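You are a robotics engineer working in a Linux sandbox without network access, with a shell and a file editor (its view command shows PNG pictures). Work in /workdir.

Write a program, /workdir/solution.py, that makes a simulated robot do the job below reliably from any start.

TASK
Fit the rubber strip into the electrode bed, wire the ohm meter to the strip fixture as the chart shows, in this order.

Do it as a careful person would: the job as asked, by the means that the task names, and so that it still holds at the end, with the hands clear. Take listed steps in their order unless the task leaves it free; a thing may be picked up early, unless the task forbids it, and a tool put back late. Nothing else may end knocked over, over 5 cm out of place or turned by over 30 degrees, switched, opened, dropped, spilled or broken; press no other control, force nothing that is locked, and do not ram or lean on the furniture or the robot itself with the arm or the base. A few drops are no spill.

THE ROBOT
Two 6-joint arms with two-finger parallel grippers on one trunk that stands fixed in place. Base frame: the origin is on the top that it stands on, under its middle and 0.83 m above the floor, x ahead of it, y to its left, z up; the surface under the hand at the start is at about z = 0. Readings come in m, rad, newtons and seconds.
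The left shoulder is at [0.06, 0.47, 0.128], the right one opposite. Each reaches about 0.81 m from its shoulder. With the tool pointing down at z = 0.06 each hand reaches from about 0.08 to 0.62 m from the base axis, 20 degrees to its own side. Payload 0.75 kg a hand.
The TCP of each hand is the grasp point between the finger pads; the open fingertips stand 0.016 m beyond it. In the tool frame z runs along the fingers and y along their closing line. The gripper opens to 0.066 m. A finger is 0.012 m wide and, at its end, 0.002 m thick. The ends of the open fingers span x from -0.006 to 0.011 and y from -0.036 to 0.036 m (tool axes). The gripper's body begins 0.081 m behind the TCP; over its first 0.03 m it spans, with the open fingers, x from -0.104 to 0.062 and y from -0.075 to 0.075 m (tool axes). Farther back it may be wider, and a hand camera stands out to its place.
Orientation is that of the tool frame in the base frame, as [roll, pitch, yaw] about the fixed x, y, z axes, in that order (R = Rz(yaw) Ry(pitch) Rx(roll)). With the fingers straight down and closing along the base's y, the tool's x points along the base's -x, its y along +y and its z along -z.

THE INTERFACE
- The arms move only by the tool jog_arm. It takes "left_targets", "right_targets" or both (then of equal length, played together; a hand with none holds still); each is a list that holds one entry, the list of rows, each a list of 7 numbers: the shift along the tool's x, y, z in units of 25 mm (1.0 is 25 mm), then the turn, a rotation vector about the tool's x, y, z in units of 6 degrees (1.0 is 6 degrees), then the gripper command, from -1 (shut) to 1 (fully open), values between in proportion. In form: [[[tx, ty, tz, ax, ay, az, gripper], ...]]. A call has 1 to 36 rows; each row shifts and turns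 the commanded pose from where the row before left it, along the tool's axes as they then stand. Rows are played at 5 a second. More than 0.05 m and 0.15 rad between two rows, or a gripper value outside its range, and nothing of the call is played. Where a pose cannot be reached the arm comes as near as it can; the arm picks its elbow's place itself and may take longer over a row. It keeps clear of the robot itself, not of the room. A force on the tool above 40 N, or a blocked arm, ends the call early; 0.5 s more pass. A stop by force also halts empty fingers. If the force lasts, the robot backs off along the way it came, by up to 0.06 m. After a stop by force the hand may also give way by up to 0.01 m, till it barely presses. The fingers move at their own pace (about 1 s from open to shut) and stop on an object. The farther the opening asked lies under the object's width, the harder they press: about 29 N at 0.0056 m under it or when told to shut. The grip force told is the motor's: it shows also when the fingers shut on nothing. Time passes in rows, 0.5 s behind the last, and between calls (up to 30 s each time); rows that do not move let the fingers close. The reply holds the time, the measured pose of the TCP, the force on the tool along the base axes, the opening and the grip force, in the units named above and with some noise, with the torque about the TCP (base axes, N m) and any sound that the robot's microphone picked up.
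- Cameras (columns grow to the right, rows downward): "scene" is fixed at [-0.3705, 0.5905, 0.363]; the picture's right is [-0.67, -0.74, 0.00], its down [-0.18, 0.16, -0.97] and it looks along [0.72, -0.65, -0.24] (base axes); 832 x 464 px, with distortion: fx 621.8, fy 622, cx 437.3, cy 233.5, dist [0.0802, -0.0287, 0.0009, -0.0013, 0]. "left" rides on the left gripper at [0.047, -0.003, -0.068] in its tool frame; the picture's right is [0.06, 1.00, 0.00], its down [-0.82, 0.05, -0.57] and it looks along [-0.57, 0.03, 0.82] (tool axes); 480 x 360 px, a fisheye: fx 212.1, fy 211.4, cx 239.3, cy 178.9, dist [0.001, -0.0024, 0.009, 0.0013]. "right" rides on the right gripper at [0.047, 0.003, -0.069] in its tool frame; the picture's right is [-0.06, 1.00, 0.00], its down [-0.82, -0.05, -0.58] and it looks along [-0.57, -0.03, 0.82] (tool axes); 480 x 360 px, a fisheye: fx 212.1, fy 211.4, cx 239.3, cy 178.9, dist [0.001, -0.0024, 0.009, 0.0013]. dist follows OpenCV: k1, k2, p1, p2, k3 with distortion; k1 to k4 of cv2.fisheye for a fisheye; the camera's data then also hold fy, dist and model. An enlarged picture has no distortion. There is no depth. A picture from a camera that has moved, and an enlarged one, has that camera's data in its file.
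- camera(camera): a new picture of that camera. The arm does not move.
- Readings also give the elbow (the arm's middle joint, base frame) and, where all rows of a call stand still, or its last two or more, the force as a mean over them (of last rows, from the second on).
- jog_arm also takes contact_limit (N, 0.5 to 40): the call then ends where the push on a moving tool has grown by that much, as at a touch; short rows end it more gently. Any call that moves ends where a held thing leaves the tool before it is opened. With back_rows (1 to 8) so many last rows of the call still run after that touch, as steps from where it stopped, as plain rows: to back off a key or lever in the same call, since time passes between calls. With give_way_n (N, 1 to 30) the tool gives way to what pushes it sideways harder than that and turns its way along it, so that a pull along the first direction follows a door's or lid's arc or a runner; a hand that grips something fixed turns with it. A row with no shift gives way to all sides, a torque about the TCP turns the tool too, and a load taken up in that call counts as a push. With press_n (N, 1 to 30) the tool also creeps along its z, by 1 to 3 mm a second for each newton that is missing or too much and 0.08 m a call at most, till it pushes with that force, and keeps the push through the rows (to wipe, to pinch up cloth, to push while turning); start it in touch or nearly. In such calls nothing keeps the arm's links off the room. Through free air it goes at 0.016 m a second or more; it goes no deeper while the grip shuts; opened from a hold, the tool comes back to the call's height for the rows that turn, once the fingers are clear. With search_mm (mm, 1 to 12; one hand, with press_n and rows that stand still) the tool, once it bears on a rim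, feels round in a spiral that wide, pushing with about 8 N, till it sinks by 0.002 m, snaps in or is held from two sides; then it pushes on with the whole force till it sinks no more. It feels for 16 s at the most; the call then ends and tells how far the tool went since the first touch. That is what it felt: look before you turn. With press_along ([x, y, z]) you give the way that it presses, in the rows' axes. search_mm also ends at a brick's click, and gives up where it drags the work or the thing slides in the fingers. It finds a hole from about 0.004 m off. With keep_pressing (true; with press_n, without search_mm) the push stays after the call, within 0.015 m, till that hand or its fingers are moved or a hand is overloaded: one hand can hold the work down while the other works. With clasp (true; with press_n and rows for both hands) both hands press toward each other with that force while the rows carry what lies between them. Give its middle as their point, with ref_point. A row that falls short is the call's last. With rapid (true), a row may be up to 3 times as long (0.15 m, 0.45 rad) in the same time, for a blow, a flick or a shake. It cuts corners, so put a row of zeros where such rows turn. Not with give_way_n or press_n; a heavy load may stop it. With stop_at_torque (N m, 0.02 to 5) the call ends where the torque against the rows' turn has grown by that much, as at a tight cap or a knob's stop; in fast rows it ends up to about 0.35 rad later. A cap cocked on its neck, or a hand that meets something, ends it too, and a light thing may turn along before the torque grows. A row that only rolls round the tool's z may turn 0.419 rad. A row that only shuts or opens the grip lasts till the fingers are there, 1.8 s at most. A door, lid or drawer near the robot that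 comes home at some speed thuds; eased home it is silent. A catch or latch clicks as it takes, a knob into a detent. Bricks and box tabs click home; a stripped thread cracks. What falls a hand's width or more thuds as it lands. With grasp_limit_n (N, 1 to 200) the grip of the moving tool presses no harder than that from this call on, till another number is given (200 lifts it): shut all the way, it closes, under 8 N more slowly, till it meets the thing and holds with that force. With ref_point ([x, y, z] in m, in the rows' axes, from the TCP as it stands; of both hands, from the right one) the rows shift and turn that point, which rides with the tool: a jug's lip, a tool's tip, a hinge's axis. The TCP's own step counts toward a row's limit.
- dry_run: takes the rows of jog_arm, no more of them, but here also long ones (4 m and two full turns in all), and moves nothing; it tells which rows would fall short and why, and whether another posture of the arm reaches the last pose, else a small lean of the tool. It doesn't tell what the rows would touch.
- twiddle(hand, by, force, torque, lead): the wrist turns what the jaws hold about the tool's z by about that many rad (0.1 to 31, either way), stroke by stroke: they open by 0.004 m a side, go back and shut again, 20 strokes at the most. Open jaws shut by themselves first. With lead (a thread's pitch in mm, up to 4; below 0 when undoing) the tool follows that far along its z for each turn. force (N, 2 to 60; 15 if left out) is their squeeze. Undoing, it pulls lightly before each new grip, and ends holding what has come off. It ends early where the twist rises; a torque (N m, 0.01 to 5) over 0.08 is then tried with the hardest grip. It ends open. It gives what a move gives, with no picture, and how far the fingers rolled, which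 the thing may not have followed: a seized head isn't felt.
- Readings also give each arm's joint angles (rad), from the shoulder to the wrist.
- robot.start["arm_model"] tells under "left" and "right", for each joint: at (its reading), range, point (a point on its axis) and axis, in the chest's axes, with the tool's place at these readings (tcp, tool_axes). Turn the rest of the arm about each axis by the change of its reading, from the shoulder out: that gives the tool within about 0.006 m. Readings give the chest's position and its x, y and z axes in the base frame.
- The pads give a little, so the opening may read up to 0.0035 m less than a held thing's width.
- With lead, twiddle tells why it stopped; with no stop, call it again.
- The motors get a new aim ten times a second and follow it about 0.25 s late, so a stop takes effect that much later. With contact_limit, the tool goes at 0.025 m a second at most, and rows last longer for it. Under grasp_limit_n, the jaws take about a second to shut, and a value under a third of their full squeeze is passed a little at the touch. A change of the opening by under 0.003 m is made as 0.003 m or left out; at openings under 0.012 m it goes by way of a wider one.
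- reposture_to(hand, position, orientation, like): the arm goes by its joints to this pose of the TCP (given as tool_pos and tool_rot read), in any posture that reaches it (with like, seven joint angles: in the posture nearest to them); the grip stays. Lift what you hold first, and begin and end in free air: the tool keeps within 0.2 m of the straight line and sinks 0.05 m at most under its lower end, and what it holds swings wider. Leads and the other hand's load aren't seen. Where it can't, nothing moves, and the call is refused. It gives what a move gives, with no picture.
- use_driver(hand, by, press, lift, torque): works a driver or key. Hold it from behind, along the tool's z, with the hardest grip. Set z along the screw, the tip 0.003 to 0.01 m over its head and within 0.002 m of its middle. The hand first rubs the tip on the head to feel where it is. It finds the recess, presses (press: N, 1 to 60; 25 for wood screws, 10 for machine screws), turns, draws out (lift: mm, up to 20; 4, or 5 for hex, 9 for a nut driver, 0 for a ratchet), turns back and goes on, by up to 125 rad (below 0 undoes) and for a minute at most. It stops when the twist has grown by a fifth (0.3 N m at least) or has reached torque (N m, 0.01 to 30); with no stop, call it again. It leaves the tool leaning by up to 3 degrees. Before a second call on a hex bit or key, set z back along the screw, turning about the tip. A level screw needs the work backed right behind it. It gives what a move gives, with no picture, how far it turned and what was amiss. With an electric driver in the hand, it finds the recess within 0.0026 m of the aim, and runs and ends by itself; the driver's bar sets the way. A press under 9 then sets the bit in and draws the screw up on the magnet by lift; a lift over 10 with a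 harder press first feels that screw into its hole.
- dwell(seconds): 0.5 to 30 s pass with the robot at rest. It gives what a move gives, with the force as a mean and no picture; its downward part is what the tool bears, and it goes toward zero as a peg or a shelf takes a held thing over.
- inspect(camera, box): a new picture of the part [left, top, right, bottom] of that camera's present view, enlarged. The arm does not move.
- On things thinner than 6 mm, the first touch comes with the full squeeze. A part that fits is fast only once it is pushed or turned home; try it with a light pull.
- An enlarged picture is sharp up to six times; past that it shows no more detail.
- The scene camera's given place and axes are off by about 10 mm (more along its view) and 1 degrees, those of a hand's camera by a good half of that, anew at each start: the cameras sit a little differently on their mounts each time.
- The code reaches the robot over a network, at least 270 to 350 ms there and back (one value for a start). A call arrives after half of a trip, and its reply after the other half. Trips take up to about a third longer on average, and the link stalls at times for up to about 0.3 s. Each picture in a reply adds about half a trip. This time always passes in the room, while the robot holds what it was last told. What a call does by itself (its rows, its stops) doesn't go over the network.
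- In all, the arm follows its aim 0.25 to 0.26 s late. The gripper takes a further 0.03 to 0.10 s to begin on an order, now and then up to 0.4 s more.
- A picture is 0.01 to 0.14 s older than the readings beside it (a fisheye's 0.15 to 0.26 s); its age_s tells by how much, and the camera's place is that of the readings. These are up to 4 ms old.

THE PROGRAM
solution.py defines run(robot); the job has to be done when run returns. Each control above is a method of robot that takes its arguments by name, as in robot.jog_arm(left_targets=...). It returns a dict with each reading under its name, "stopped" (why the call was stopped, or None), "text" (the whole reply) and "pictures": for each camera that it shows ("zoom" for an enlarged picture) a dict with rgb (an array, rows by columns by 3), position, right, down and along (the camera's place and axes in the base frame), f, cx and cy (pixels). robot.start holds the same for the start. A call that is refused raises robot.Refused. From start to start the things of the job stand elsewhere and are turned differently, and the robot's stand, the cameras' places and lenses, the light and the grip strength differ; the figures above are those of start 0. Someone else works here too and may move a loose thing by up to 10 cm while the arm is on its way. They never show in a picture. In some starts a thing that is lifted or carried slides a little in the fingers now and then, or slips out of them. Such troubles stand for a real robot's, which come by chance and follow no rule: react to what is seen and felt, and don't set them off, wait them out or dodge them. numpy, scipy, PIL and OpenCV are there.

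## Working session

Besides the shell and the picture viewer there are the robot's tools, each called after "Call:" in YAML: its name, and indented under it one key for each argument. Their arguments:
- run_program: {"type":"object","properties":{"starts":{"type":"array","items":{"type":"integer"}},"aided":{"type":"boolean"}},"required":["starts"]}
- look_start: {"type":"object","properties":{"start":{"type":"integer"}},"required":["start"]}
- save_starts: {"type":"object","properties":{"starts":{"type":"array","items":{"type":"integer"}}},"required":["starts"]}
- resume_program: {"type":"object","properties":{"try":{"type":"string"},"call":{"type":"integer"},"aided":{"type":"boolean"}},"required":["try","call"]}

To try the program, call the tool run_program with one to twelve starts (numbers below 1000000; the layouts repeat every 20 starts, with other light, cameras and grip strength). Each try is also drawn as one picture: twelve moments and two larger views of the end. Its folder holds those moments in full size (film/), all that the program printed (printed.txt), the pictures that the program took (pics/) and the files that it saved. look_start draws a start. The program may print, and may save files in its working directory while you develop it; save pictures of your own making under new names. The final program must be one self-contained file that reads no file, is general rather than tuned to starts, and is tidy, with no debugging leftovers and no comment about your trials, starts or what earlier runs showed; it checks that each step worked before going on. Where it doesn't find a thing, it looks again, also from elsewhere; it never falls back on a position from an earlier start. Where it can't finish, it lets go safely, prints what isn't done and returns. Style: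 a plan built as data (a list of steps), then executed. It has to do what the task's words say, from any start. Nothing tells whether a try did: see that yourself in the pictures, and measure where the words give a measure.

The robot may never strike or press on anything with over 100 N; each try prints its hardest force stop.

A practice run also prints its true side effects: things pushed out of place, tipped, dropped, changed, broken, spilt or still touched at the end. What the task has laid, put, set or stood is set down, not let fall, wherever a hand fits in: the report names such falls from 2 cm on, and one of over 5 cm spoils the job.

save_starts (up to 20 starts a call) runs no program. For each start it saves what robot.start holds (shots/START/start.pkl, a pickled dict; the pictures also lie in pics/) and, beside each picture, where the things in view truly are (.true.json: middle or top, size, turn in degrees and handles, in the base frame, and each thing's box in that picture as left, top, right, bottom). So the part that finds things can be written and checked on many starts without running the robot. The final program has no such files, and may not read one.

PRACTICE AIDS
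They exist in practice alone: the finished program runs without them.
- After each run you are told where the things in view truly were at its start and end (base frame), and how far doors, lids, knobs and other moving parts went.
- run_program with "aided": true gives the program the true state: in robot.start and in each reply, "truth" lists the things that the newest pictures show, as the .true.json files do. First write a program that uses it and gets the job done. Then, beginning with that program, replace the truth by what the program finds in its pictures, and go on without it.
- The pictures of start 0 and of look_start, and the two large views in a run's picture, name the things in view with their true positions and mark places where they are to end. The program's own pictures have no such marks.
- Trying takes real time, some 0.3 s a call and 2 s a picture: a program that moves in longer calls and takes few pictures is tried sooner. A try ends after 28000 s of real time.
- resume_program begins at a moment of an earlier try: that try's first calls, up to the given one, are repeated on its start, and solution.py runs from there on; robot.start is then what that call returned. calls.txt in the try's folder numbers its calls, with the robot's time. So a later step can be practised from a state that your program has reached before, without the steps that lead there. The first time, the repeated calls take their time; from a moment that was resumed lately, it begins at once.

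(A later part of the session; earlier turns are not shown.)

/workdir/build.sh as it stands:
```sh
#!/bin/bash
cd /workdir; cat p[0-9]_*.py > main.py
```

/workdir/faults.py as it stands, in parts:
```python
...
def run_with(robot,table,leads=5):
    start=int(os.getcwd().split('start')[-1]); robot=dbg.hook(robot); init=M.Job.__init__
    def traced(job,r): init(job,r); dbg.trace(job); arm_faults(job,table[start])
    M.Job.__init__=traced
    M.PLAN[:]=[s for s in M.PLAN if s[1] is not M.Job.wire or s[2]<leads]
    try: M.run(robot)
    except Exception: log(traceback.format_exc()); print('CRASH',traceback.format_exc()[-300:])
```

```bash
cd /workdir && cat p6_arm.py
```

```text
# ---------------------------------------------------------------- arms

JOINTS = [0, 1, 3, 4, 5, 6]  # the readings' third joint is fixed
FULL_OPENING = 0.066


class Chain:
    """An arm's kinematics as its motors know it."""

    def __init__(self, start, side):
        model, chest = start["arm_model"][side], np.array(start["chest position"])
        self.zero = np.array(model["at"])[JOINTS]
        self.low, self.high = np.array(model["range"])[JOINTS].T
        self.points = np.array(model["point"])[JOINTS] + chest
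        self.axes = unit(np.array(model["axis"])[JOINTS])
        self.tool = pose(model["tcp"] + chest, squared(np.array(model["tool_axes"]).T))

    def forward(self, joints):
        """The tool's pose, and its Jacobian in the base's axes."""
        T, points, axes = np.eye(4), [], []
        for point, axis, angle in zip(self.points, self.axes, joints - self.zero):
            points.append(apply(T, point))
            axes.append(T[:3, :3] @ axis)
            R = turn(axis * angle)
            T = T @ pose(point - R @ point, R)
        T = T @ self.tool
        return T, np.c_[np.cross(axes, T[:3, 3] - points), axes].T

    def solve(self, goal, joints):
        for _ in range(60):
            T, jacobian = self.forward(joints)
            miss = np.r_[goal[:3, 3] - T[:3, 3], turn_vector(goal[:3, :3] @ T[:3, :3].T)]
            if np.abs(miss).max() < 1e-5:
                return joints
            step = np.linalg.solve(jacobian.T @ jacobian + 1e-6 * np.eye(6), jacobian.T @ miss)
            joints = joints + step * min(1.0, 0.3 / np.abs(step).max())
        raise Trouble("a pose is out of reach")


def read_pose(reply, side):
    return pose(reply[side + "_tool_pos"], Rotation.from_euler("xyz", reply[side + "_tool_rot"]).as_matrix())


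class Arm:
    """One arm. Its poses are true ones: `errors` holds what its readings are off by."""

    # joint offsets, shift of the arm's foot, shift and turn of the camera on its mount
    ERRORS = np.r_[np.array([1, 0.6, 1, 4, 4, 5]) * DEG, [5 * MM] * 3, [2 * MM] * 3, [0.5 * DEG] * 3]
    LAG = np.array([2.0, 12.0, 5.5, 5.0, 4.0, 2.0]) * 1e-3  # friction holds each joint this far behind its aim
    STIFFNESS = np.array([67.0, 230.0, 270.0, 75.0, 190.0, 7.5])  # N m per rad

    def __init__(self, start, side):
        self.side, self.sign = side, 1 if side == "left" else -1
        self.chain = Chain(start, side)
        self.lens = Picture(start["pictures"][side])
        self.read_mount = inv(read_pose(start, side)) @ self.lens.read_eye
        self.mount, self.table = self.read_mount, None
        self.errors = np.zeros(len(self.ERRORS))
        self.note(start)
        self.home, self.aim, self.grip = self.joints, read_pose(start, side), 1.0
        self.slack = np.zeros(6)  # the aim that would leave each joint just where it is, less its reading

    def note(self, reply):
        joints = np.array(reply[self.side + "_joint angles"])[JOINTS]
        T, jacobian = self.chain.forward(joints)
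        self.joints = joints + np.linalg.pinv(jacobian[:3]) @ (reply[self.side + "_tool_pos"] - T[:3, 3])
        self.opening = reply[self.side + "_opening"]
        self.force = np.array(reply[self.side + "_contact_force"])

    def eye_at(self, joints, errors):
        flange = shifted(self.chain.forward(joints + errors[:6])[0], errors[6:9])
        return flange @ self.mount @ step_pose(errors[9:])

    def tool_at(self, joints):
        return self.eye_at(joints, self.errors) @ inv(self.mount)

    @property
    def tool(self):
        return self.tool_at(self.joints)

    def joints_for(self, tool, seed):
        flange = tool @ self.mount @ inv(step_pose(self.errors[9:])) @ inv(self.mount)
        return self.chain.solve(shifted(flange, -self.errors[6:9]), seed + self.errors[:6]) - self.errors[:6]

    def set_opening(self, opening):
        self.grip = float(np.clip(2 * opening / FULL_OPENING - 1, -1, 1))

    def posture(self, tool):
        """The joints for a pose, with the wrist's roll within half a turn."""
        joints = self.joints_for(tool, self.home)
        return np.r_[joints[:5], wrap(joints[5])]

    def reaches(self, tool):
        """Whether the arm gets to this pose, and somewhat above and beyond it."""
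        beyond = shifted(tool, 0.025 * unit((tool[:3, 3] - self.chain.points[0]) * [1, 1, 0]) + 0.04 * Z)
        try:
            joints, _ = self.posture(tool), self.posture(beyond)
        except Trouble:
            return False
        return min((joints - self.chain.low).min(), (self.chain.high - joints).min()) > 2 * DEG

    def rows_for(self, start, goal, pace):
        swing = np.linalg.norm(step_between(start, goal)[3:])
        if swing > 1.0:
            swing = max(swing, np.abs(self.posture(goal) - self.posture(start)).max())
        return int(max(np.linalg.norm(goal[:3, 3] - start[:3, 3]) / pace, swing / min(0.11, 6 * pace))) + 1

    def route(self, goals, counts):
        """The joints, row by row, along straight lines through these poses. Wide turns go the wrist's way round."""
        path, T = [self.joints], self.tool
        for goal, count in zip(goals, counts):
            swing, first = turn_vector(T[:3, :3].T @ goal[:3, :3]), path[-1]
            wide = np.linalg.norm(swing) > 2.0
            last = self.posture(goal) if wide else None
            for share in np.arange(1, count + 1) / count:
                axes = self.tool_at(first + share * (last - first))[:3, :3] if wide else T[:3, :3] @ turn(share * swing)
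                path.append(self.joints_for(pose(T[:3, 3] + share * (goal - T)[:3, 3], axes), path[-1]))
            T = goal

    def aims_for(self, path):
        """What to ask of the motors so that, in spite of friction, the joints follow a path."""
        aims, lead = [], np.zeros(6)
        for before, joints in zip(path, path[1:]):
            moving = np.abs(joints - before) > 4e-4
            lead = np.where(moving, np.sign(joints - before), lead)
            aims.append(joints + self.slack + lead * self.LAG)
        return aims

    def run_up(self, start, near, end):
        """Aims that draw back to one pose and pass through the next two with every joint sliding one way.

        Friction then errs in the same way each time. Also gives the joints that are meant at the end.
        """
        start, near, end = (self.joints_for(T, self.joints) for T in (start, near, end))
        way = np.sign(end - start)
        start = near - way * np.maximum(np.abs(near - start), 0.004)
        lead = self.slack + way * self.LAG
        back = self.slack - way * self.LAG
        forth = [*np.linspace(start, near, 4), *np.linspace(near, end, 3)[1:], end]
        return [start + back] * 2 + [joints + lead for joints in forth], end

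    def strain(self, point, force):
        """How far each joint's aim has to lead for the hand to press with this force at that point."""
        _, jacobian = self.chain.forward(self.joints + self.errors[:6])
        return jacobian.T @ np.r_[force, np.cross(point - self.tool[:3, 3], force)] / self.STIFFNESS

    def rows_to(self, aims, rapid=False):
        rows = []
        for joints in np.clip(aims, self.chain.low + 0.5 * DEG, self.chain.high - 0.5 * DEG):
            step = step_between(self.aim, self.chain.forward(joints)[0])
            length = max(np.linalg.norm(step[:3]) / 0.048, np.linalg.norm(step[3:]) / 0.145)
            count = int(length / (3 if rapid else 1)) + 1
            start = self.aim
            for k in range(1, count + 1):
                part = step_between(self.aim, start @ step_pose(step * k / count))
                rows.append([*map(float, part[:3] / 0.025), *map(float, part[3:] / (6 * DEG)), self.grip])
                self.aim = self.aim @ step_pose(part)
        return rows

    def still_rows(self, count):
        return [[0.0] * 6 + [self.grip]] * count

    def learn_slack(self, path):
        """Update the slack from where a free move along this path came to rest."""
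        behind = self.chain.solve(self.aim, self.joints) - self.joints
        moved, last = self.joints - path[0], path[-1] - path[max(0, len(path) - 3)]
        sliding = (np.abs(moved) > 1.5e-3) & (np.abs(last) > 4e-4)
        gain = np.clip(0.4 + np.abs(path[-1] - path[0]).max() * 3, 0.4, 1.0)
        slid, stuck = behind - np.sign(last) * self.LAG, np.clip(self.slack, behind - self.LAG, behind + self.LAG)
        self.slack = self.slack + np.where(sliding, gain * (slid - self.slack), 0.7 * (stuck - self.slack))

    def veil(self):
        """For each finger, three planes through the camera that bound its outline."""
        planes = []
        for side in (1, -1):
            outline = apply(inv(self.mount), finger_outline(self.opening, side))
            normals = unit(np.cross(outline[:-1], outline[1:]))
            within = outline[[0, 3]].mean(0)
            planes.append(-normals * np.sign(normals @ within)[:, None])
        return planes


class Rig:
    """Both arms, their cameras, and what is known of the arms' errors and of the boxes' places."""

    VIEW_NOISE = spread(0.7, 0.25)  # what the error model leaves unexplained in a camera's pose

    def __init__(self, robot):
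        self.robot = robot
        self.left, self.right = self.arms = [Arm(robot.start, side) for side in ("left", "right")]
        self.boxes = {"fixture": np.zeros(4), "meter": np.zeros(4)}  # x, y, z, yaw
        self.snaps = 0  # how often a plug has been heard to snap in
        box_spread = [0, 0, 0.3 * MM, 0]
        self.cov = np.diag(np.r_[Arm.ERRORS, Arm.ERRORS, box_spread, box_spread] ** 2)

    # ---- moving

    def note(self, reply):
        for arm in self.arms:
            arm.note(reply)
        self.snaps += "snap" in str(reply.get("heard"))
        return reply

    def play(self, rows, may_stop=False, **options):
        """Play rows, given per arm, in as few calls as they fit in."""
        length = max(map(len, rows.values()))
        rows = {arm: own + arm.still_rows(length - len(own)) for arm, own in rows.items()}
        for first in range(0, length, 36):
            targets = {arm.side + "_targets": [own[first:first + 36]] for arm, own in rows.items()}
            reply = self.note(self.robot.jog_arm(**targets, **options))
            if reply["stopped"]:
                for arm in self.arms:
                    arm.aim = read_pose(reply, arm.side)
                if may_stop:
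                    return
                raise Trouble(reply["stopped"])
            if "out of reach" in reply["text"]:
                self.note(self.robot.dwell(seconds=0.5))
                for arm in rows:
                    arm.aim = arm.chain.forward(arm.joints + arm.slack)[0]
                raise Trouble("a move has fallen short")

    def move(self, goals, pace=0.03, rest=2):
        """Move arms in step, each through as many poses; pace is the longest way in a row."""
        counts = np.max([[arm.rows_for(*leg, pace) for leg in zip([arm.tool, *poses], poses)]
                         for arm, poses in goals.items()], 0)
        paths = {arm: arm.route(poses, counts) for arm, poses in goals.items()}
        self.play({arm: arm.rows_to(arm.aims_for(path)) + arm.still_rows(rest) for arm, path in paths.items()})
        for arm, path in paths.items():
            arm.learn_slack(path)

    def run_up(self, goals, learn=0.0):
        """Each arm runs up through its three poses; learn is the share of the miss that goes into its slack."""
        plans = {arm: arm.run_up(*poses) for arm, poses in goals.items()}
        self.play({arm: arm.rows_to(aims) for arm, (aims, _) in plans.items()})
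        for arm, (_, end) in plans.items():
            arm.slack = arm.slack + learn * (end - arm.joints)

    def ease(self, arms):
        """Let these arms stop pushing."""
        self.play({arm: arm.rows_to([arm.joints + arm.slack]) + arm.still_rows(1) for arm in arms})

    def set_jaws(self, openings):
        for arm, opening in openings.items():
            arm.set_opening(opening)
        self.play({arm: arm.still_rows(4) for arm in openings})

    # ---- looking

    def look(self, arm, points=None, margin=8):
        """A picture from this hand; enlarged on these points if any are given."""
        if points is None:
            data = self.robot.camera(camera=arm.side)["pictures"][arm.side]
        else:
            uv = arm.lens.project(apply(inv(arm.tool @ arm.mount), points))
            size = np.array([arm.lens.width, arm.lens.height])
            half = np.clip(np.ptp(uv, axis=0).max() / 2 + margin, 40, 150)
            middle = np.clip((uv.min(0) + uv.max(0)) / 2, half, size - half)
            box = [int(v) for v in np.r_[middle - half, middle + half]]
            data = self.robot.inspect(camera=arm.side, box=box)["pictures"]["zoom"]
        picture = Picture(data)
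        picture.joints = arm.chain.solve(picture.read_eye @ inv(arm.read_mount), arm.joints)
        picture.eye = arm.eye_at(picture.joints, arm.errors)
        picture.veil, picture.table = arm.veil(), arm.table
        return picture

    def box(self, name):
        return level(self.boxes[name][:3], self.boxes[name][3])

    def expect_box(self, arm, picture, name):
        """Where a box should lie in the camera's frame, and how that depends on all that is estimated."""
        def seen(errors, box):
            return inv(arm.eye_at(picture.joints, errors)) @ level(box[:3], box[3])
        count, box = len(Arm.ERRORS), self.boxes[name]
        T, jacobian = seen(arm.errors, box), np.zeros((6, len(self.cov)))
        for k, nudge in enumerate(1e-5 * np.eye(count)):
            jacobian[:, self.arms.index(arm) * count + k] = step_between(T, seen(arm.errors + nudge, box)) / 1e-5
        for k, nudge in enumerate(1e-5 * np.eye(4)):
            column = 2 * count + 4 * list(self.boxes).index(name) + k
            jacobian[:, column] = step_between(T, seen(arm.errors, box + nudge)) / 1e-5
        return T, jacobian, jacobian @ self.cov @ jacobian.T + self.VIEW_NOISE

    def correct(self, picture, arm, step, jacobian, cov, remaining):
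        """A Kalman update from a fit that moved an expected pose by step and left that covariance."""
        gain = self.cov @ jacobian.T @ np.linalg.inv(cov)
        change = gain @ step
        self.cov = self.cov - gain @ (cov - remaining) @ gain.T
        count = len(Arm.ERRORS)
        for k, each in enumerate(self.arms):
            each.errors = each.errors + change[k * count:(k + 1) * count]
        for k, name in enumerate(self.boxes):
            self.boxes[name] = self.boxes[name] + change[2 * count + 4 * k:][:4]
        picture.eye = arm.eye_at(picture.joints, arm.errors)

    def doubt(self, name, shift_mm, turn_deg):
        """Allow for a box having moved."""
        first = 2 * len(Arm.ERRORS) + 4 * list(self.boxes).index(name)
        self.cov[first:first + 4, first:first + 4] += np.diag([shift_mm * MM, shift_mm * MM, 0, turn_deg * DEG]) ** 2

    def first_sight(self, arm, picture, name, T):
        """Take in a box that was found, at T in the camera's frame, with nothing to go by."""
        found = picture.eye @ T
        self.boxes[name] = np.r_[found[:2, 3], 0, yaw_of(found)]
        self.doubt(name, 100, 20)
        expected, jacobian, cov = self.expect_box(arm, picture, name)
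        remaining = np.linalg.inv(np.linalg.inv(cov) + np.linalg.inv(spread(2, 1)))
        step = remaining @ np.linalg.solve(spread(2, 1), step_between(expected, T))
        self.correct(picture, arm, step, jacobian, cov, remaining)

    def sight(self, arm, picture, name, shape=None, least_share=0.5):
        """Fit a known box in a picture and learn from it; gives its pose as this picture shows it, or None."""
        expected, jacobian, cov = self.expect_box(arm, picture, name)
        fit = fit_shape(picture, whiteness(picture.rgb), shape or box_shape(name), expected, cov)
        if fit.share < least_share or fit.count < 25:
            return None
        self.correct(picture, arm, step_between(expected, fit.T), jacobian, cov, fit.cov)
        return picture.eye @ fit.T

    def find_fingers(self, arm):
        """Measure where the camera sits relative to the fingers."""
        outline = np.vstack([finger_outline(arm.opening, side) for side in (1, -1)])
        picture = self.look(arm, apply(arm.tool, outline), margin=22)
        picture.veil = []
        fit = fit_shape(picture, picture.rgb.mean(-1), fingers_shape(arm.opening), inv(arm.read_mount),
                        spread(5, 0.6))
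        if fit.share > 0.75:
            arm.mount = inv(fit.T)
        return fit.share > 0.75
```

```bash
cd /workdir && cat p1_geom.py p2_vision.py p3_shapes.py
```

```text
"""Fit the rubber strip into the electrode bed, then wire the ohm meter to the fixture as the chart shows.

The arms' readings are several degrees off, so each arm first calibrates itself on the two boxes. From
then on every thing is placed by fitting its edges to pictures of the hand cameras.
"""
from copy import copy
from itertools import combinations, cycle, permutations, product

import cv2
import numpy as np
from scipy.optimize import linear_sum_assignment
from scipy.spatial.transform import Rotation

MM = 0.001
DEG = np.pi / 180
X, Y, Z = np.eye(3)


class Trouble(Exception):
    """A step did not work out."""


# ---------------------------------------------------------------- poses (4 x 4)

def turn(vector):
    return cv2.Rodrigues(np.asarray(vector, float))[0]


def turn_vector(matrix):
    return Rotation.from_matrix(matrix).as_rotvec()


def pose(place=(0, 0, 0), axes=np.eye(3)):
    T = np.eye(4)
    T[:3, :3], T[:3, 3] = axes, place
    return T


def squared(axes):
    u, _, v = np.linalg.svd(axes)
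    return u @ v


def inv(T):
    return pose(-T[:3, :3].T @ T[:3, 3], T[:3, :3].T)


def apply(T, points):
    return np.asarray(points, float) @ T[:3, :3].T + T[:3, 3]


def step_pose(v):
    """The pose of a small step [shift, turn]."""
    return pose(v[:3], turn(v[3:]))


def step_between(A, B):
    D = inv(A) @ B
    return np.r_[D[:3, 3], turn_vector(D[:3, :3])]


def level(place, yaw=0.0):
    return pose(place, turn(Z * yaw))


def yaw_of(T):
    return np.arctan2(T[1, 0], T[0, 0])


def wrap(angle):
    return (angle + np.pi) % (2 * np.pi) - np.pi


def shifted(T, by):
    return pose(T[:3, 3] + by, T[:3, :3])


def raised(T, height):
    return shifted(T, Z * max(0.0, height - T[2, 3]))


def hand_pose(place, yaw=0.0, tilt=0.0, roll=0.0):
    """Fingers down and camera looking along yaw; tilt swings the fingers forward."""
    return pose(place, turn(Z * yaw) @ turn(X * roll) @ turn(-Y * tilt) @ np.diag([-1.0, 1.0, -1.0]))


def unit(v):
    return v / np.maximum(np.linalg.norm(v, axis=-1, keepdims=True), 1e-12)


def spread(shift_mm, turn_deg):
    """Covariance of a pose from its standard deviations."""
    return np.diag(np.r_[np.ones(3) * shift_mm * MM, np.ones(3) * turn_deg * DEG] ** 2)


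# ---------------------------------------------------------------- pictures and edge fitting

class Picture:
    """A hand camera's picture.

    `eye` is the camera's calibrated pose, `veil` hides the fingers, `table` is the table's colour in this camera.
    """

    def __init__(self, data):
        self.data = data
        self.rgb = data["rgb"].astype(np.float32)
        self.height, self.width = self.rgb.shape[:2]
        axes = np.array([data["right"], data["down"], data["along"]]).T
        self.read_eye = pose(data["position"], squared(axes))
        self.eye = self.read_eye
        self.joints = self.table = None
        self.veil = []

    def project(self, points):
        """Pixels of points given in the camera's frame."""
        d = self.data
        x, y, z = points[..., 0], points[..., 1], points[..., 2]
        if d.get("model") == "fisheye":
            r = np.hypot(x, y) + 1e-12
            t = np.arctan2(r, z)
            scale = t * np.polyval(np.r_[d["dist"][::-1], 1], t * t) / r
        else:
            scale = 1 / np.maximum(z, 1e-4)
        return np.stack([d["cx"] + d["f"] * x * scale, d["cy"] + d.get("fy", d["f"]) * y * scale], -1)

    def shows(self, points, margin=0.01):
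        """Which points (camera frame) lie in the picture and clear of the fingers."""
        uv, rays = self.project(points), unit(points)
        inside = (uv > 2).all(-1) & (uv < [self.width - 3, self.height - 3]).all(-1) & (rays[..., 2] > 0.45)
        for planes in self.veil:
            inside &= (rays @ planes.T).max(-1) > margin
        return inside

    def hiding(self, bodies):
        """The picture less what lies behind some convex bodies, each given by its corners."""
        rest = copy(self)
        for body in bodies:
            points = apply(inv(self.eye), body)
            hull = points[cv2.convexHull(np.float32(points[:, :2] / points[:, 2:]), returnPoints=False)[:, 0]]
            normals = unit(np.cross(hull, np.roll(hull, 1, 0)))
            rest.veil = [*rest.veil, -normals * np.sign(normals @ hull.mean(0))[:, None]]
        return rest

    def flatten(self, plane, size, grain):
        """The picture laid onto the xy plane of a pose, centred on it, and where that is in view."""
        u, v = np.meshgrid(*[(np.arange(int(s / grain)) - int(s / grain) // 2) * grain for s in size])
        points = apply(inv(self.eye) @ plane, np.dstack([u, v, 0 * u]))
        return sample(self.rgb, self.project(points)), self.shows(points)


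def sample(image, uv):
    uv = np.asarray(uv, np.float32)
    return cv2.remap(image, uv[..., 0], uv[..., 1], cv2.INTER_LINEAR, borderMode=cv2.BORDER_REPLICATE)


def blur(image, sigma):
    return cv2.GaussianBlur(image, (0, 0), sigma)


# An edge sample is a row [point, tangent, side, sign]: with sign 1 the picture's tone rises toward
# side, with -1 it falls, with 0 it may do either.

def line(a, b, side, sign, count, trim=0.1):
    a, b = np.asarray(a, float), np.asarray(b, float)
    points = a + np.linspace(trim, 1 - trim, count)[:, None] * (b - a)
    return np.c_[points, np.tile(np.r_[unit(b - a), side, sign], (count, 1))]


def ring(centre, radius, sign, count):
    """A circle round the x axis."""
    a = np.arange(count) * 2 * np.pi / count
    out = np.c_[0 * a, np.cos(a), np.sin(a)]
    return np.c_[centre + radius * out, np.cross(X, out), out, np.full(count, sign)]


def edge_pixels(picture, T, edges):
    """Where the samples fall in the picture, and their normals there."""
    points = apply(T, edges[:, :3])
    uv = picture.project(points)
    along = unit(picture.project(points + 1e-4 * edges[:, 3:6] @ T[:3, :3].T) - uv)
    side = picture.project(points + 1e-4 * edges[:, 6:9] @ T[:3, :3].T) - uv
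    normal = along[:, ::-1] * [-1, 1]
    return uv, normal * np.sign((normal * side).sum(1))[:, None]


def edges_in_view(picture, shape, T):
    edges = shape(inv(T)[:3, 3])
    return edges[picture.shows(apply(T, edges[:, :3]))]


def seek_edges(tone, uv, normal, sign, reach, least):
    """For each sample, the strongest step of tone along its normal: its offset, and whether there is one."""
    offsets = np.arange(-reach - 1.5, reach + 1.51, 0.5)
    across = uv[:, None] + normal[:, None] * offsets[:, None]
    along = (normal[:, ::-1] * [-1, 1])[:, None]
    profile = np.mean([sample(tone, across + k * along) for k in (-2, -1, 0, 1, 2)], 0)
    slope = profile[:, 2:] - profile[:, :-2]
    slope = np.where(sign[:, None] == 0, np.abs(slope), slope * sign[:, None])
    k = slope[:, 1:-1].argmax(1) + 1
    before, peak, after = (slope[np.arange(len(k)), k + j] for j in (-1, 0, 1))
    found = (peak > least) & (peak >= before) & (peak >= after)
    fine = 0.25 * (before - after) / np.minimum(before - 2 * peak + after, -1e-6)
    return offsets[k + 1] + np.clip(fine, -0.5, 0.5), found


def search_pose(picture, tone, shape, T, cov, cap=6.0):
    """The pose near T at which the shape's edges lie best on the picture's, from coarse to fine."""
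    edges = edges_in_view(picture, shape, T)
    if len(edges) < 8:
        return T
    edges = edges[::1 + len(edges) // 200]
    uv, normal = edge_pixels(picture, T, edges)
    random = np.random.default_rng(0)
    root = np.linalg.cholesky(cov)
    seeds, width = np.zeros((1, 6)), None
    for count, scale in ((5000, 1.0), (2500, 0.3), (1200, 0.1)):
        draws = seeds[random.integers(len(seeds), size=count)] + scale * random.normal(size=(count, 6))
        draws[:len(seeds)] = seeds
        steps = draws @ root.T
        points = edges[:, :3] @ Rotation.from_rotvec(steps[:, 3:]).as_matrix().transpose(0, 2, 1)
        moved = picture.project(apply(T, points + steps[:, None, :3]))
        width = width or np.median(np.abs(((moved - uv) * normal).sum(-1)))
        sigma = np.clip(0.3 * width * scale, 1.0, 8.0)
        soft = blur(tone, sigma)
        slope = (sample(soft, moved + normal * sigma / 2) - sample(soft, moved - normal * sigma / 2))
        slope = np.where(edges[:, 9] == 0, np.abs(slope), slope * edges[:, 9])
        score = np.tanh(slope / cap).mean(1) - 0.004 * (draws ** 2).sum(1)
        seeds = draws[np.argsort(-score)[:12]]
    return T @ step_pose(root @ seeds[0])


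class Fit:
    """A shape's pose in the camera's frame, its covariance, and the share of its edges that were met."""

    def __init__(self, T, cov, share, count):
        self.T, self.cov, self.share, self.count = T, cov, share, count


def fit_shape(picture, tone, shape, expected, cov, least=2.0):
    """Fit a shape, expected at a pose with that covariance, to the steps of tone in a picture."""
    T = search_pose(picture, tone, shape, expected, cov)
    tone, prior = blur(tone, 0.8), np.linalg.inv(cov)
    for reach in (6, 4, 3, 2, 2):
        edges = edges_in_view(picture, shape, T)
        if len(edges) < 8:
            return Fit(T, cov, 0.0, 0)
        uv, normal = edge_pixels(picture, T, edges)
        offset, found = seek_edges(tone, uv, normal, edges[:, 9], reach, least)
        target = uv + normal * offset[:, None]
        for _ in range(4):
            points = apply(T, edges[:, :3])
            uv = picture.project(points)
            miss = ((uv - target) * normal).sum(1)
            pull = np.stack([((picture.project(points + 1e-6 * a) - uv) * normal).sum(1) / 1e-6
                             for a in T[:3, :3].T], 1)
            rows = np.c_[pull, np.cross(edges[:, :3], pull)]
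            weight = found / (1 + (miss / (0.35 * reach)) ** 2) / 1.2 ** 2
            information = rows.T @ (rows * weight[:, None]) + prior
            gradient = rows.T @ (weight * miss) + prior @ step_between(expected, T)
            T = T @ step_pose(-np.linalg.solve(information, gradient))
    met = found & (np.abs(miss) < 1.3)
    return Fit(T, np.linalg.inv(information), met.mean(), int(met.sum()))


# ---------------------------------------------------------------- shapes
# A shape is a function from the camera's place, in the thing's frame, to the edge samples seen from there.

# A finger's outline for shut jaws (tool frame): far flank, far and near corner of its end, near flank.
FINGER = np.array([[-9.2, 2.0, -4.9], [-1.7, -0.1, 15.3], [8.5, 0.0, 15.5], [10.7, 8.6, 1.3]]) * MM

# A box's frame lies on the table under the middle of its front; x points into it.
BOX_SIZE = {"fixture": np.array([119.2, 93.9, 56.1]) * MM, "meter": np.array([119.0, 93.9, 92.5]) * MM}
SOCKET_PLACES = np.array([[0, 64 - 32 * k, 30] for k in range(5)]) * MM
SOCKET_RINGS = ((8.5 * MM, 1, 24), (4.25 * MM, -1, 12), (2.4 * MM, 1, 8))
BED = np.array([35.7, 0, 71.4]) * MM  # the middle of the bed, level with the top of its brackets
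UPRIGHT = np.array([-Y, -Z, X]).T  # the axes of a picture that is taken along x


def finger_outline(opening, side):
    return (FINGER + Y * opening / 2) * [1, side, 1]


def fingers_shape(opening):
    parts = []
    for side in (1, -1):
        flank, far, near, back = finger_outline(opening, side)
        parts += [line(far, flank, -side * Y, 1, 16), line(far, near, -side * Y, 1, 10, 0.15),
                  line(near, back, Z + side * Y / 2, 1, 16)]
    return lambda eye: np.vstack(parts)


def bracket_edges():
    parts = []
    for end in (1, -1):
        def at(x, y):
            return BED + np.array([x, end * y, 0]) * MM
        parts += [line(at(-15, 55), at(15, 55), Y, 0, 12), line(at(-11, 51), at(11, 51), -end * Y, -1, 8)]
        for f in (1, -1):
            parts += [line(at(15 * f, 30), at(15 * f, 55), X, 0, 10),
                      line(at(11 * f, 30), at(11 * f, 51), -f * X, -1, 8),
                      line(at(11 * f, 30), at(15 * f, 30), Y, 0, 3, 0.3)]
    return np.vstack(parts)


def box_shape(name, density=1, filled=()):
    depth, half, height = BOX_SIZE[name]
    empty = [place for place in SOCKET_PLACES if not any(np.allclose(place, other) for other in filled)]
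    front = [ring(place, radius, sign, count * density) for place in empty for radius, sign, count in SOCKET_RINGS]
    front += [line([0, -half, 0], [0, half, 0], Z, 1, 24 * density)]
    top = [line([0, -half, height], [0, half, height], Z, 0, 16 * density)]
    for s in (1, -1):
        front += [line([0, s * half, 0], [0, s * half, height], -s * Y, 1, 10)]
        top += [line([0, s * half, height], [depth, s * half, height], Y, 0, 12)]
    if name == "fixture":
        top += [bracket_edges()]

    def shape(eye):
        return np.vstack(top + front if unit(eye - SOCKET_PLACES[2])[0] < -0.25 else top)
    return shape


def socket_shape(place):
    edges = np.vstack([ring(place, radius, sign, 2 * count) for radius, sign, count in SOCKET_RINGS])
    return lambda eye: edges


def whiteness(rgb):
    return rgb.min(-1)


def sockets_template(grain):
    """The row of sockets of either box, as its whiteness looks from straight ahead."""
    y, z = np.meshgrid(np.arange(-54, 55) * grain, np.arange(-9, 10) * grain)
    radius = np.min([np.hypot(y - place[1], z) for place in SOCKET_PLACES], 0)
    dark = (radius < 8.5 * MM) & ((radius > 4.25 * MM) | (radius < 2.4 * MM))
    return blur(1 - dark.astype(np.float32), 1.0)


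def find_box(picture, name):
    """Search a whole picture for a box by its row of sockets; gives its pose in the camera's frame, or None."""
    grain = 1.5 * MM
    template = sockets_template(grain)
    origin = picture.eye[:3, 3]
    sight = np.array([0.2, 0, SOCKET_PLACES[2, 2] - origin[2]])
    guesses = []
    for scale in 1.05 ** np.arange(-9, 8):
        for roll in np.arange(-9, 10, 3) * DEG:
            plane = pose(origin + scale * sight, turn(X * roll) @ UPRIGHT)
            flat, seen = picture.flatten(plane, (0.6, 0.24), grain)
            match = cv2.matchTemplate(blur(whiteness(flat), 0.8) * seen, template, cv2.TM_CCOEFF_NORMED)
            for _ in range(2):
                _, score, _, corner = cv2.minMaxLoc(match)
                match[:, max(0, corner[0] - 90):corner[0] + 90] = 0
                pixel = np.add(corner, np.array(template.shape[::-1]) // 2) - np.array(seen.shape[::-1]) // 2
                T = plane @ pose(np.r_[pixel * grain, 0], UPRIGHT.T) @ pose(-SOCKET_PLACES[2])
                if score > 0.45 and box_kind(picture, T) == name:
                    guesses.append((score, inv(picture.eye) @ T))
    fits = [fit_shape(picture, whiteness(picture.rgb), box_shape(name), T, spread(6, 4))
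            for _, T in sorted(guesses, key=lambda guess: -guess[0])[:4]]
    best = max(fits, key=lambda fit: fit.count, default=None)
    return best.T if best and best.share > 0.6 and best.count > 150 else None


def socket_colours(picture, box):
    rims = np.array([ring(place, 6.4 * MM, 0, 12)[:, :3] for place in SOCKET_PLACES])
    return sample(picture.rgb, picture.project(apply(inv(picture.eye) @ box, rims))).mean(1)


def box_kind(picture, box):
    """The meter's sockets are coloured, the fixture's are grey."""
    colours = socket_colours(picture, box)[:4]
    shares = colours / (colours.sum(1, keepdims=True) + 1)
    return "meter" if shares.std(0).max() > 0.035 else "fixture"
```

```bash
cd /workdir && cat p4_things.py p5_chart.py faults.py t_dark0.py
```

```text
# ---------------------------------------------------------------- loose things

def solid_outline(parts, eye, spacing, hiders=()):
    """Edge samples round convex parts, each a cloud of corners, as seen from eye; the tone falls outward."""
    ahead = unit(parts[0].mean(0) - eye)
    across = unit(np.cross(ahead, Y if abs(ahead[1]) < 0.7 else X))
    axes = np.array([across, np.cross(ahead, across), ahead])

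    def flat(points):
        seen = (points - eye) @ axes.T
        return (1000 * seen[:, :2] / seen[:, 2:]).astype(np.float32)

    hulls = [part[cv2.convexHull(flat(part), returnPoints=False)[:, 0]] for part in [*parts, *hiders]]
    rows = []
    for hull in hulls[:len(parts)]:
        loop = np.vstack([hull, hull[:1]])
        way = np.r_[0, np.cumsum(np.linalg.norm(np.diff(flat(loop), axis=0), axis=1))]
        at = np.arange(0, way[-1], 1000 * spacing / np.linalg.norm(hull.mean(0) - eye))
        k = np.searchsorted(way, at, side="right") - 1
        points = loop[k] + ((at - way[k]) / (way[k + 1] - way[k]))[:, None] * (loop[k + 1] - loop[k])
        tangent = unit(loop[k + 1] - loop[k])
        out = unit(np.cross(tangent, points - eye))
        out *= np.sign((out * (points - hull.mean(0))).sum(1))[:, None]
        others = [flat(other) for other in hulls if other is not hull]
        free = [all(cv2.pointPolygonTest(other, (float(u), float(v)), True) < -3 for other in others)
                for u, v in flat(points)]
        rows.append(np.c_[points, tangent, out, -np.ones(len(k))][free])
    return np.vstack(rows)


def corners(low, high, rounding=0.0):
    signs = np.array(list(product((-1, 1), repeat=3)))
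    ball = unit(np.array([v for v in product(range(3), repeat=3) if max(v) == 2], float))
    middle, half = np.add(low, high) / 2, np.subtract(high, low) / 2
    return np.unique((middle + signs[:, None] * (half - rounding + rounding * ball)).reshape(-1, 3), axis=0)


def cone(*ends):
    return np.vstack([ring(X * x, radius, 0, 24)[:, :3] for x, radius in ends])


# A plug's frame lies at the root of its pin; x points along the pin.
PIN = 18 * MM
CORD_LENGTH = 0.42
PLUG_BODY = corners([-30, -6, -6], [0, 6, 6], 2) * MM
PLUG_RELIEF = cone((-30, 4.5), (-40, 3)) * MM
PLUG_CORD = cone((-40, 2.5), (-60, 3.5)) * MM
PLUG_PIN = cone((0, 2.5), (18, 2.5)) * MM
SOCKET_RIM = cone((-3, 10), (0, 10)) * MM

# For each colour of lead: its hue in degrees, and the mix of red, green and blue that sets it off from grey.
COLOURS = {"red": (0, [1, -0.5, -0.5]), "yellow": (47, [0.5, 0.5, -1]), "green": (135, [-0.5, 1, -0.5]),
           "blue": (220, [-0.5, -0.5, 1]), "black": (None, [-0.5, -0.5, -0.5])}

# A template is a list of (x from, x to, |y| from, |y| to, weight), in mm: the weighted means that make its score.
PLUG_TEMPLATE = [(-27, -3, 3, 5.5, 0.8), (-48, -30, 0, 2, 0.2), (-30, 0, 11, 15, -0.5), (6, 16, 0, 8, -0.6),
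                 (-52, -43, 5, 11, -0.4)]
STRIP_TEMPLATE = [(-47, 47, 0, 8, 1.0), (-50, 50, 15, 21, -0.7), (-63, -55, 0, 10, -0.3), (55, 63, 0, 10, -0.3)]

# The strip's frame lies in its middle; x runs along it.
STRIP = corners([-50, -10, -3], [50, 10, 3]) * MM
BRACKETS = [corners([30, -15, -11], [55, 15, 6]) * [end * MM, MM, MM] for end in (1, -1)]


def strip_shape(eye, width):
    return solid_outline([STRIP * [1, width / np.ptp(STRIP[:, 1]), 1]], eye, 1.5 * MM)


def plug_shape(eye, swell):
    return solid_outline([PLUG_BODY * [1, swell, swell], PLUG_RELIEF], eye, 0.7 * MM, [PLUG_CORD])


def tone_of(picture, colour):
    return picture.rgb @ np.float32(COLOURS[colour][1])


def table_colour(picture):
    """The table is the darkest part of what a picture shows at its level."""
    flat, seen = picture.flatten(pose(X * 0.4), (0.6, 0.8), 4 * MM)
    brightness = flat[seen].mean(1)
    return np.median(flat[seen][brightness < np.percentile(brightness, 25)], 0)


def redness(rgb):
    return (rgb[..., 0] - rgb[..., 1]) / (rgb.mean(-1) + 1)


def set_off(picture, colour):
    """Black things are hardly darker than the table: for them, lighten whatever has its reddish tint."""
    if colour != "black":
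        return picture
    gain = np.interp(redness(blur(picture.rgb, 1.0)) - redness(picture.table), [-0.055, -0.025], [1, 1.6])
    lighter = copy(picture)
    lighter.rgb = np.minimum(picture.rgb * np.float32(gain)[..., None], 255)
    return lighter


def darkness(rgb, table):
    return np.clip((1.7 - rgb.mean(-1) / table.mean()) / 0.4, 0, 1)


def likeness(rgb, colour, grain, table):
    """How much each pixel of a flattened picture looks like this colour, from 0 to 1."""
    hue, saturation, value = cv2.split(cv2.cvtColor(rgb, cv2.COLOR_RGB2HSV))
    if colour == "black":
        around = cv2.medianBlur(value.astype(np.uint8), 2 * int(0.03 / grain) + 1) + 1.0
        grey = np.clip((0.5 - saturation) / 0.15, 0, 1)
        return np.clip((1 - value / around) / 0.4, 0, 1) * grey * darkness(rgb, table)
    off = np.abs((hue - COLOURS[colour][0] + 180) % 360 - 180)
    return np.clip((24 - off) / 8, 0, 1) * np.clip((saturation - 0.3) / 0.2, 0, 1) * (value > 30)


def find_flat(picture, colour, template, middle, size, least, grain=1.5 * MM):
    """Things of this colour and outline that lie level round a place: (score, pose), the best first."""
    flat, seen = set_off(picture, colour).flatten(pose(middle), size, grain)
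    like = np.where(seen, likeness(flat, colour, grain, picture.table), 0.25).astype(np.float32)
    half = int(np.abs(np.array(template)[:, :4]).max() * MM / grain) + 3
    u, v = np.meshgrid(*[np.arange(-half, half + 1) * grain / MM] * 2)
    yaws, scores = np.arange(0, 360, 6) * DEG, []
    for yaw in yaws:
        x, y = u * np.cos(yaw) + v * np.sin(yaw), np.abs(v * np.cos(yaw) - u * np.sin(yaw))
        zones = [np.clip(np.min([x - x0, x1 - x, y - y0 if y0 else y1 - y, y1 - y], 0) + 0.5, 0, 1)
                 for x0, x1, y0, y1, _ in template]
        kernel = sum(zone * row[4] / zone.sum() for zone, row in zip(zones, template))
        scores.append(cv2.filter2D(like, -1, kernel.astype(np.float32), borderType=cv2.BORDER_CONSTANT))
    best, which, found = np.max(scores, 0), np.argmax(scores, 0), []
    while best.max() > least and len(found) < 4:
        _, score, _, peak = cv2.minMaxLoc(best)
        place = np.r_[(peak - np.array(best.shape[::-1]) // 2) * grain, 0] + middle
        found.append((score, level(place, yaws[which[peak[::-1]]])))
        cv2.circle(best, peak, int(0.02 / grain), 0, -1)
    return found


# ---------------------------------------------------------------- the chart

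CHART = pose([0.2, 0, 0.17], turn(Y * 15 * DEG))  # roughly its face, in the fixture's frame
CHART_SPAN = apply(CHART, corners([0, -0.15, -0.11], [0, 0.15, 0.11]))


class Mark:
    """A connected patch of print: its middle and size (m; across, down), its mean colour and its glyph."""

    def __init__(self, flat, ink, patch, grain):
        pixels, weights = np.argwhere(patch)[:, ::-1], ink[patch]
        self.size = (np.ptp(pixels, axis=0) + 1) * grain
        self.middle = ((pixels.min(0) + pixels.max(0)) - np.array(ink.shape[::-1])) / 2 * grain
        self.colour = flat[patch].mean(0)
        centre = np.average(pixels, 0, weights)
        reach = 1.5 * np.sqrt(np.average((pixels - centre) ** 2, 0, weights))
        glyph = sample(ink, centre + reach * np.dstack(np.meshgrid(*[np.linspace(-1, 1, 20)] * 2))).ravel()
        self.glyph = unit(glyph - glyph.mean())


def marks_on(picture, face, size, grain):
    """What is printed on a light, upright face that looks along the -x of a pose."""
    flat, seen = picture.flatten(face @ pose(axes=UPRIGHT), size, grain)
    white = blur(whiteness(flat), 0.7)
    ink = (1 - white / (cv2.dilate(white, np.ones((25, 25))) + 1)) * seen
    _, labels, stats, _ = cv2.connectedComponentsWithStats(np.uint8(ink > 0.27))
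    return [Mark(flat, ink, labels == k, grain) for k, area in enumerate(stats[:, 4]) if k and area > 60]


def pair_up(scores):
    """For each row of scores, the column that it has in the best pairing."""
    return linear_sum_assignment(scores, maximize=True)[1]


def colour_places(samples):
    """For each colour of lead, which of five samples has it."""
    mixes = np.array([mix for _, mix in COLOURS.values()])
    return dict(zip(COLOURS, pair_up(mixes @ np.transpose(samples))))


def chart_rows(picture, fixture):
    """The chart's coloured bars, each with the letter at its right end."""
    marks = marks_on(picture, fixture @ CHART, (0.36, 0.26), 1 * MM)
    bars = [mark for mark in marks if mark.size[0] > max(0.05, 2 * mark.size[1])]
    letters = [mark for mark in marks if 0.018 < mark.size[1] < 0.045 and 0.3 < mark.size[0] / mark.size[1] < 0.8]
    return [(bar, letter) for bar, letter in product(bars, letters)
            if (np.abs(letter.middle - bar.middle - [bar.size[0] / 2 + 0.03, 0]) < [0.025, 0.014]).all()]


def socket_letters(picture, fixture):
    """The letter over each of the fixture's sockets; None for one that can't be seen."""
    faces = [fixture @ pose(place + Z * 0.017) for place in SOCKET_PLACES]
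    return [max(marks_on(picture, face, (0.02, 0.016), 0.4 * MM), key=lambda mark: mark.size[1], default=None)
            for face in faces]


def chart_wiring(rows, letters):
    """For each colour of lead, the socket that bears the letter of its row; None unless all five are plain."""
    if len(rows) < len(letters) or None in letters:
        return None
    scores = np.array([[letter.glyph @ mark.glyph for _, mark in rows] for letter in letters])
    chosen = pair_up(scores)
    own = scores[:, chosen].diagonal()
    losses = own - scores[:, chosen]
    if own.min() < 0.6 or (losses + losses.T + np.eye(len(own))).min() < 0.1:
        return None
    return colour_places([rows[k][0].colour for k in chosen])


"""practice only: inject drops and wrong beliefs"""
import sys, os; sys.path.insert(0,'/workdir')
import dbg, main as M, numpy as np, traceback
from dbg import log
def drop(job,thing):
    rig=job.rig; log('FAULT drop',thing.name,thing.carried[:3,3]*1000)
    rig.set_jaws({thing.arm:thing.WIDTH+.012}); rig.set_jaws({thing.arm:0.}); raise M.Trouble('the held thing left the tool')
def part_way(job,goals,share):
    g={}
    for arm,goal in goals.items():
        a,b=arm.posture(M.raised(arm.tool,.09)),arm.posture(M.raised(goal,.09))
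        g[arm]=[M.raised(arm.tool,.09),M.raised(arm.tool_at(a+share*(b-a)),.09)]
    job.rig.move(g)
def arm_faults(job,faults):
    def once(name,cond,act,after=False):
        f=getattr(job,name); done=[]
        def g(*a,**k):
            if not after and not done and cond(*a): done.append(1); act(*a)
            r=f(*a,**k)
            if after and not done and cond(*a): done.append(1); act(*a)
            return r
        setattr(job,name,g)
    rank=lambda:len(job.due)-2
    for kind,*p in faults:
        s=job.strip
        if kind=='S_lift': once('aim_strip',lambda:1,lambda:drop(job,s))
        if kind=='S_mid':
            def act(p=p): part_way(job,{s.arm:s.hand_for(job.seat_of(s)@M.pose([0,-.033,.023]))},p[0]); drop(job,s)
            once('aim_strip',lambda:1,act)
        if kind=='S_top': once('view_held',lambda t,*a:t is s and t.carried[2,3]>.07,lambda *a:drop(job,s),True)
        if kind=='S_bed':
            def act(seat,p=p): job.rig.move({s.arm:[s.hand_for(seat@M.level(np.array(p[:3])*M.MM,p[3]*M.DEG))]},pace=.01); drop(job,s)
            once('nest_strip',lambda *a:1,act)
        if kind=='S_slide':
            def act(seat,p=p): log('FAULT slide',p); s.held=s.held@M.level(np.array(p[:3])*M.MM,p[3]*M.DEG)
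            once('nest_strip',lambda *a:1,act)
        if kind=='S_moved':
            def act(t,p=p): log('FAULT moved',p); s.place=M.shifted(s.place,np.array(p[:3])*M.MM)@M.level([0,0,0],p[3]*M.DEG)
            once('take',lambda t:1,act)
        if kind=='P_mid':
            def act(plugs,p=p):
                part_way(job,{q.arm:job.view_pose(q.arm,([-60,0,105],0,35,0)) for q in plugs},p[2]); drop(job,plugs[p[1]])
            once('aim_plugs',lambda plugs,p=p:rank()==p[0] and len(plugs)==2,act)
        if kind=='P_front':
            once('enter',lambda d,p=p:rank()==p[0] and len(d)==2,lambda d,p=p:drop(job,list(d)[p[1]]))
        if kind=='P_slide':
            def act(d,p=p): q=list(d)[p[1]]; log('FAULT slide',q.name,p[2]); q.held=q.held@M.step_pose(np.array(p[2])*([M.MM]*3+[M.DEG]*3))
            once('enter',lambda d,p=p:rank()==p[0] and len(d)==2,act)
        if kind=='B':
            def act(*a,p=p): log('FAULT box',p); job.rig.boxes[p[2]]=job.rig.boxes[p[2]]+np.array(p[3])*[M.MM,M.MM,0,M.DEG]
            once(p[1],lambda *a,p=p:rank()==p[0],act)
def run_with(robot,table,leads=5):
    start=int(os.getcwd().split('start')[-1]); robot=dbg.hook(robot); init=M.Job.__init__
    def traced(job,r): init(job,r); dbg.trace(job); arm_faults(job,table[start])
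    M.Job.__init__=traced
    M.PLAN[:]=[s for s in M.PLAN if s[1] is not M.Job.wire or s[2]<leads]
    try: M.run(robot)
    except Exception: log(traceback.format_exc()); print('CRASH',traceback.format_exc()[-300:])
"""replay a fault run and keep its calibrated search pictures"""
import sys, os, pickle, main as M, numpy as np, faults, dbg
from replay import Replay, End
T={500:[('S_lift',),('P_mid',0,0,.1),('P_front',1,1)],
   501:[('S_mid',.4),('P_mid',0,1,.5),('P_front',1,0)],
   502:[('S_mid',.75),('P_front',0,0),('P_mid',1,1,.9)],
   503:[('S_top',),('P_front',0,1),('P_mid',1,0,.6)],
   504:[('S_bed',6,5,20,6),('P_slide',0,0,[3,0,2,0,6,0]),('B',1,'aim_plugs','fixture',[40,-50,0,8])]}
faults.log=lambda *a:None
run,a,b=sys.argv[1],int(sys.argv[2]),int(sys.argv[3])
robot=Replay(run,b); job=M.Job(robot); pics={}; look=job.rig.look
def l(arm,*x,**k):
    p=look(arm,*x,**k)
    if robot.n>=a: pics[robot.n]=(arm.side,p,robot.truth)
    return p
job.rig.look=l; faults.arm_faults(job,T[int(run[-3:])])
try:
    for name,*step in M.PLAN: job.carry_out(*step)
except End: pass
pickle.dump((pics,dict(job.rig.boxes)),open(f'dark/{run}.pkl','wb')); print(run,len(pics),robot.n)
```

```bash
cd /workdir && mkdir -p bak/08 && cp p[0-9]_*.py bak/08/ && ./build.sh && python3 t_unused.py
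cat > solution.py <<'EOF'
import sys; sys.path.insert(0,'/workdir')
from faults import run_with
T={520:[('S_lift',),('P_mid',0,0,.1),('P_front',1,1)],
   521:[('S_mid',.4),('P_mid',0,1,.5),('P_front',1,0)],
   522:[('S_mid',.75),('P_front',0,0),('P_mid',1,1,.9)],
   523:[('S_top',),('P_front',0,1),('P_mid',1,0,.6)],
   524:[('S_bed',6,5,20,6),('P_slide',0,0,[3,0,2,0,6,0]),('B',1,'aim_plugs','fixture',[40,-50,0,8])],
   535:[('S_moved',60,-50,0,30),('P_mid',3,1,.5)],
   527:[('S_slide',3,2,0,3),('P_front',3,0),('P_mid',4,1,.3)],
   529:[('P_mid',2,0,.8),('P_front',4,1)]}
def run(robot): run_with(robot,T,5)
EOF
cp solution.py x_faults35.py; cat dbg.py | head -70
```

```text
unused def run
undefined set()
long [] lines 1725
"""practice wrapper: logs every call and draws every fit"""
import sys, pickle, os, time, cv2, numpy as np
sys.path.insert(0,'/workdir')
import main as M
from dev import Rec
np.set_printoptions(precision=2,suppress=True,linewidth=200)
LOG=None; NF=[0]; CLOCK=[0,0]
def log(*a):
    global LOG
    if LOG is None: LOG=open('log.txt','w')
    print(f'[{CLOCK[1]} {CLOCK[0]:.0f}s]',*a,file=LOG,flush=True)
def overlay(pic,shape,T,text='',sc=1):
    im=pic.rgb[...,::-1].astype(np.uint8); im=cv2.resize(im,None,fx=sc,fy=sc,interpolation=cv2.INTER_CUBIC)
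    E=M.edges_in_view(pic,shape,T)
    for u in pic.project(M.apply(T,E[:,:3])): cv2.circle(im,tuple(int(v) for v in ((u+.5)*sc-.5)*16),14,(255,0,255),-1,cv2.LINE_AA,4)
    im=im[::-1,::-1].copy(); cv2.putText(im,text,(25,14),0,.45,(0,255,0),1); return im
_fit=M.fit_shape
def fit_shape(pic,tone,shape,expected,cov,*a,**k):
    f=_fit(pic,tone,shape,expected,cov,*a,**k); NF[0]+=1
    os.makedirs('fits',exist_ok=True); name=shape.__qualname__.split('.')[0]; d=M.step_between(expected,f.T)
    cv2.imwrite(f'fits/{NF[0]:03d}_{name}.jpg',overlay(pic,shape,f.T,f'{NF[0]} c{CLOCK[1]} {f.share:.2f} {f.count}'))
    open('fits/index.txt','w' if NF[0]==1 else 'a').write(f'{NF[0]:03d}_{name}.jpg {CLOCK[1]} {f.share:.2f} {f.count}\n')
    if not os.path.exists('/workdir/quiet'): log(f'  fit {NF[0]} {name} share {f.share:.2f} n {f.count} d',d[:3]*1000,d[3:]/M.DEG,'sd',np.sqrt(np.diag(f.cov))[:3]*1000,np.sqrt(np.diag(f.cov))[3:]/M.DEG)
    return f
class Rec2(Rec):
    def __getattr__(s,n):
        fn=Rec.__getattr__(s,n)
        def call(**k):
            r=fn(**k); CLOCK[1]+=1; CLOCK[0]=r.get('clock',CLOCK[0]); s.last=r
            if 'truth' in r: s.truth=r['truth']
            extra=[l for l in r['text'].split('\n') if n not in('camera','inspect') and not l.startswith(('clock','left_','right_','chest','left joints','right joints'))]
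            extra=[l for l in extra if not l.startswith(('stops so far','heard: snap'))]
            if r.get('stopped') and 'blocked' in r['stopped']: pass
            elif extra or r.get('stopped'): log('  !',n,extra)
            return r
        return call
def hook(robot):
    M.fit_shape=fit_shape; r=Rec2(robot); r.truth=robot.start.get('truth'); return r
def keep(job,name,**more):
    rig=job.rig; saved=dict(rig.__dict__)
    rig.__dict__={k:v for k,v in saved.items() if k!='robot' and not callable(v)}
    pickle.dump(({k:v for k,v in job.__dict__.items() if not callable(v)},more,CLOCK[1]),open(name+'.pkl','wb'))
    rig.__dict__=saved
    log('checkpoint',name,CLOCK[1]); print('checkpoint',name,CLOCK[1])
def restore(robot,path):
    d,more,n=pickle.load(open(path,'rb')); job=M.Job.__new__(M.Job); job.__dict__.update(d); job.rig.robot=robot; CLOCK[1]=n
    return job,more
SHOTS=[]
def shot(rig,arm,tag,pts=None,**more):
    pic=rig.look(arm,pts); os.makedirs('sh',exist_ok=True)
    pickle.dump(dict(pic=pic,mount=arm.mount,opening=arm.opening,truth=rig.robot.truth,**more),open(f'sh/{CLOCK[1]:03d}_{tag}.pkl','wb'))
    cv2.imwrite(f'sh/{CLOCK[1]:03d}_{tag}.jpg',pic.rgb[::-1,::-1,::-1].astype(np.uint8))
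    return pic
def tr(robot,n): return [(t.get('centre',t.get('top')),t['yaw'],t.get('tilt')) for t in (robot.truth or []) if n in t['name']]
def trace(job):
    import builtins
    M.print=lambda *a: (log('PRINT',*a),builtins.print(*a))
    def wrap(name,after=None,before=True):
        f=getattr(job,name)
        def g(*a,**k):
            if before: log('>',name,*[getattr(x,'name',getattr(x,'side',x)) for y in a for x in (y if isinstance(y,(list,dict,set)) else [y]) if not isinstance(x,np.ndarray)])
            r=f(*a,**k)
            if after: after(r,*a)
            return r
        setattr(job,name,g)
    for n in 'search grasp aim_strip nest_strip advance_lead aim_plugs release review find_boxes rest_for'.split():
        if hasattr(job,n): wrap(n)
    F6=lambda v:' '.join('%5.1f'%x for x in np.r_[v[:3]*1000,v[3:]/M.DEG])
    P=M.Push; stroke=P.stroke; init=P.__init__; jab=P.jab
    def pinit(s,rig,plug,socket,*a):
```

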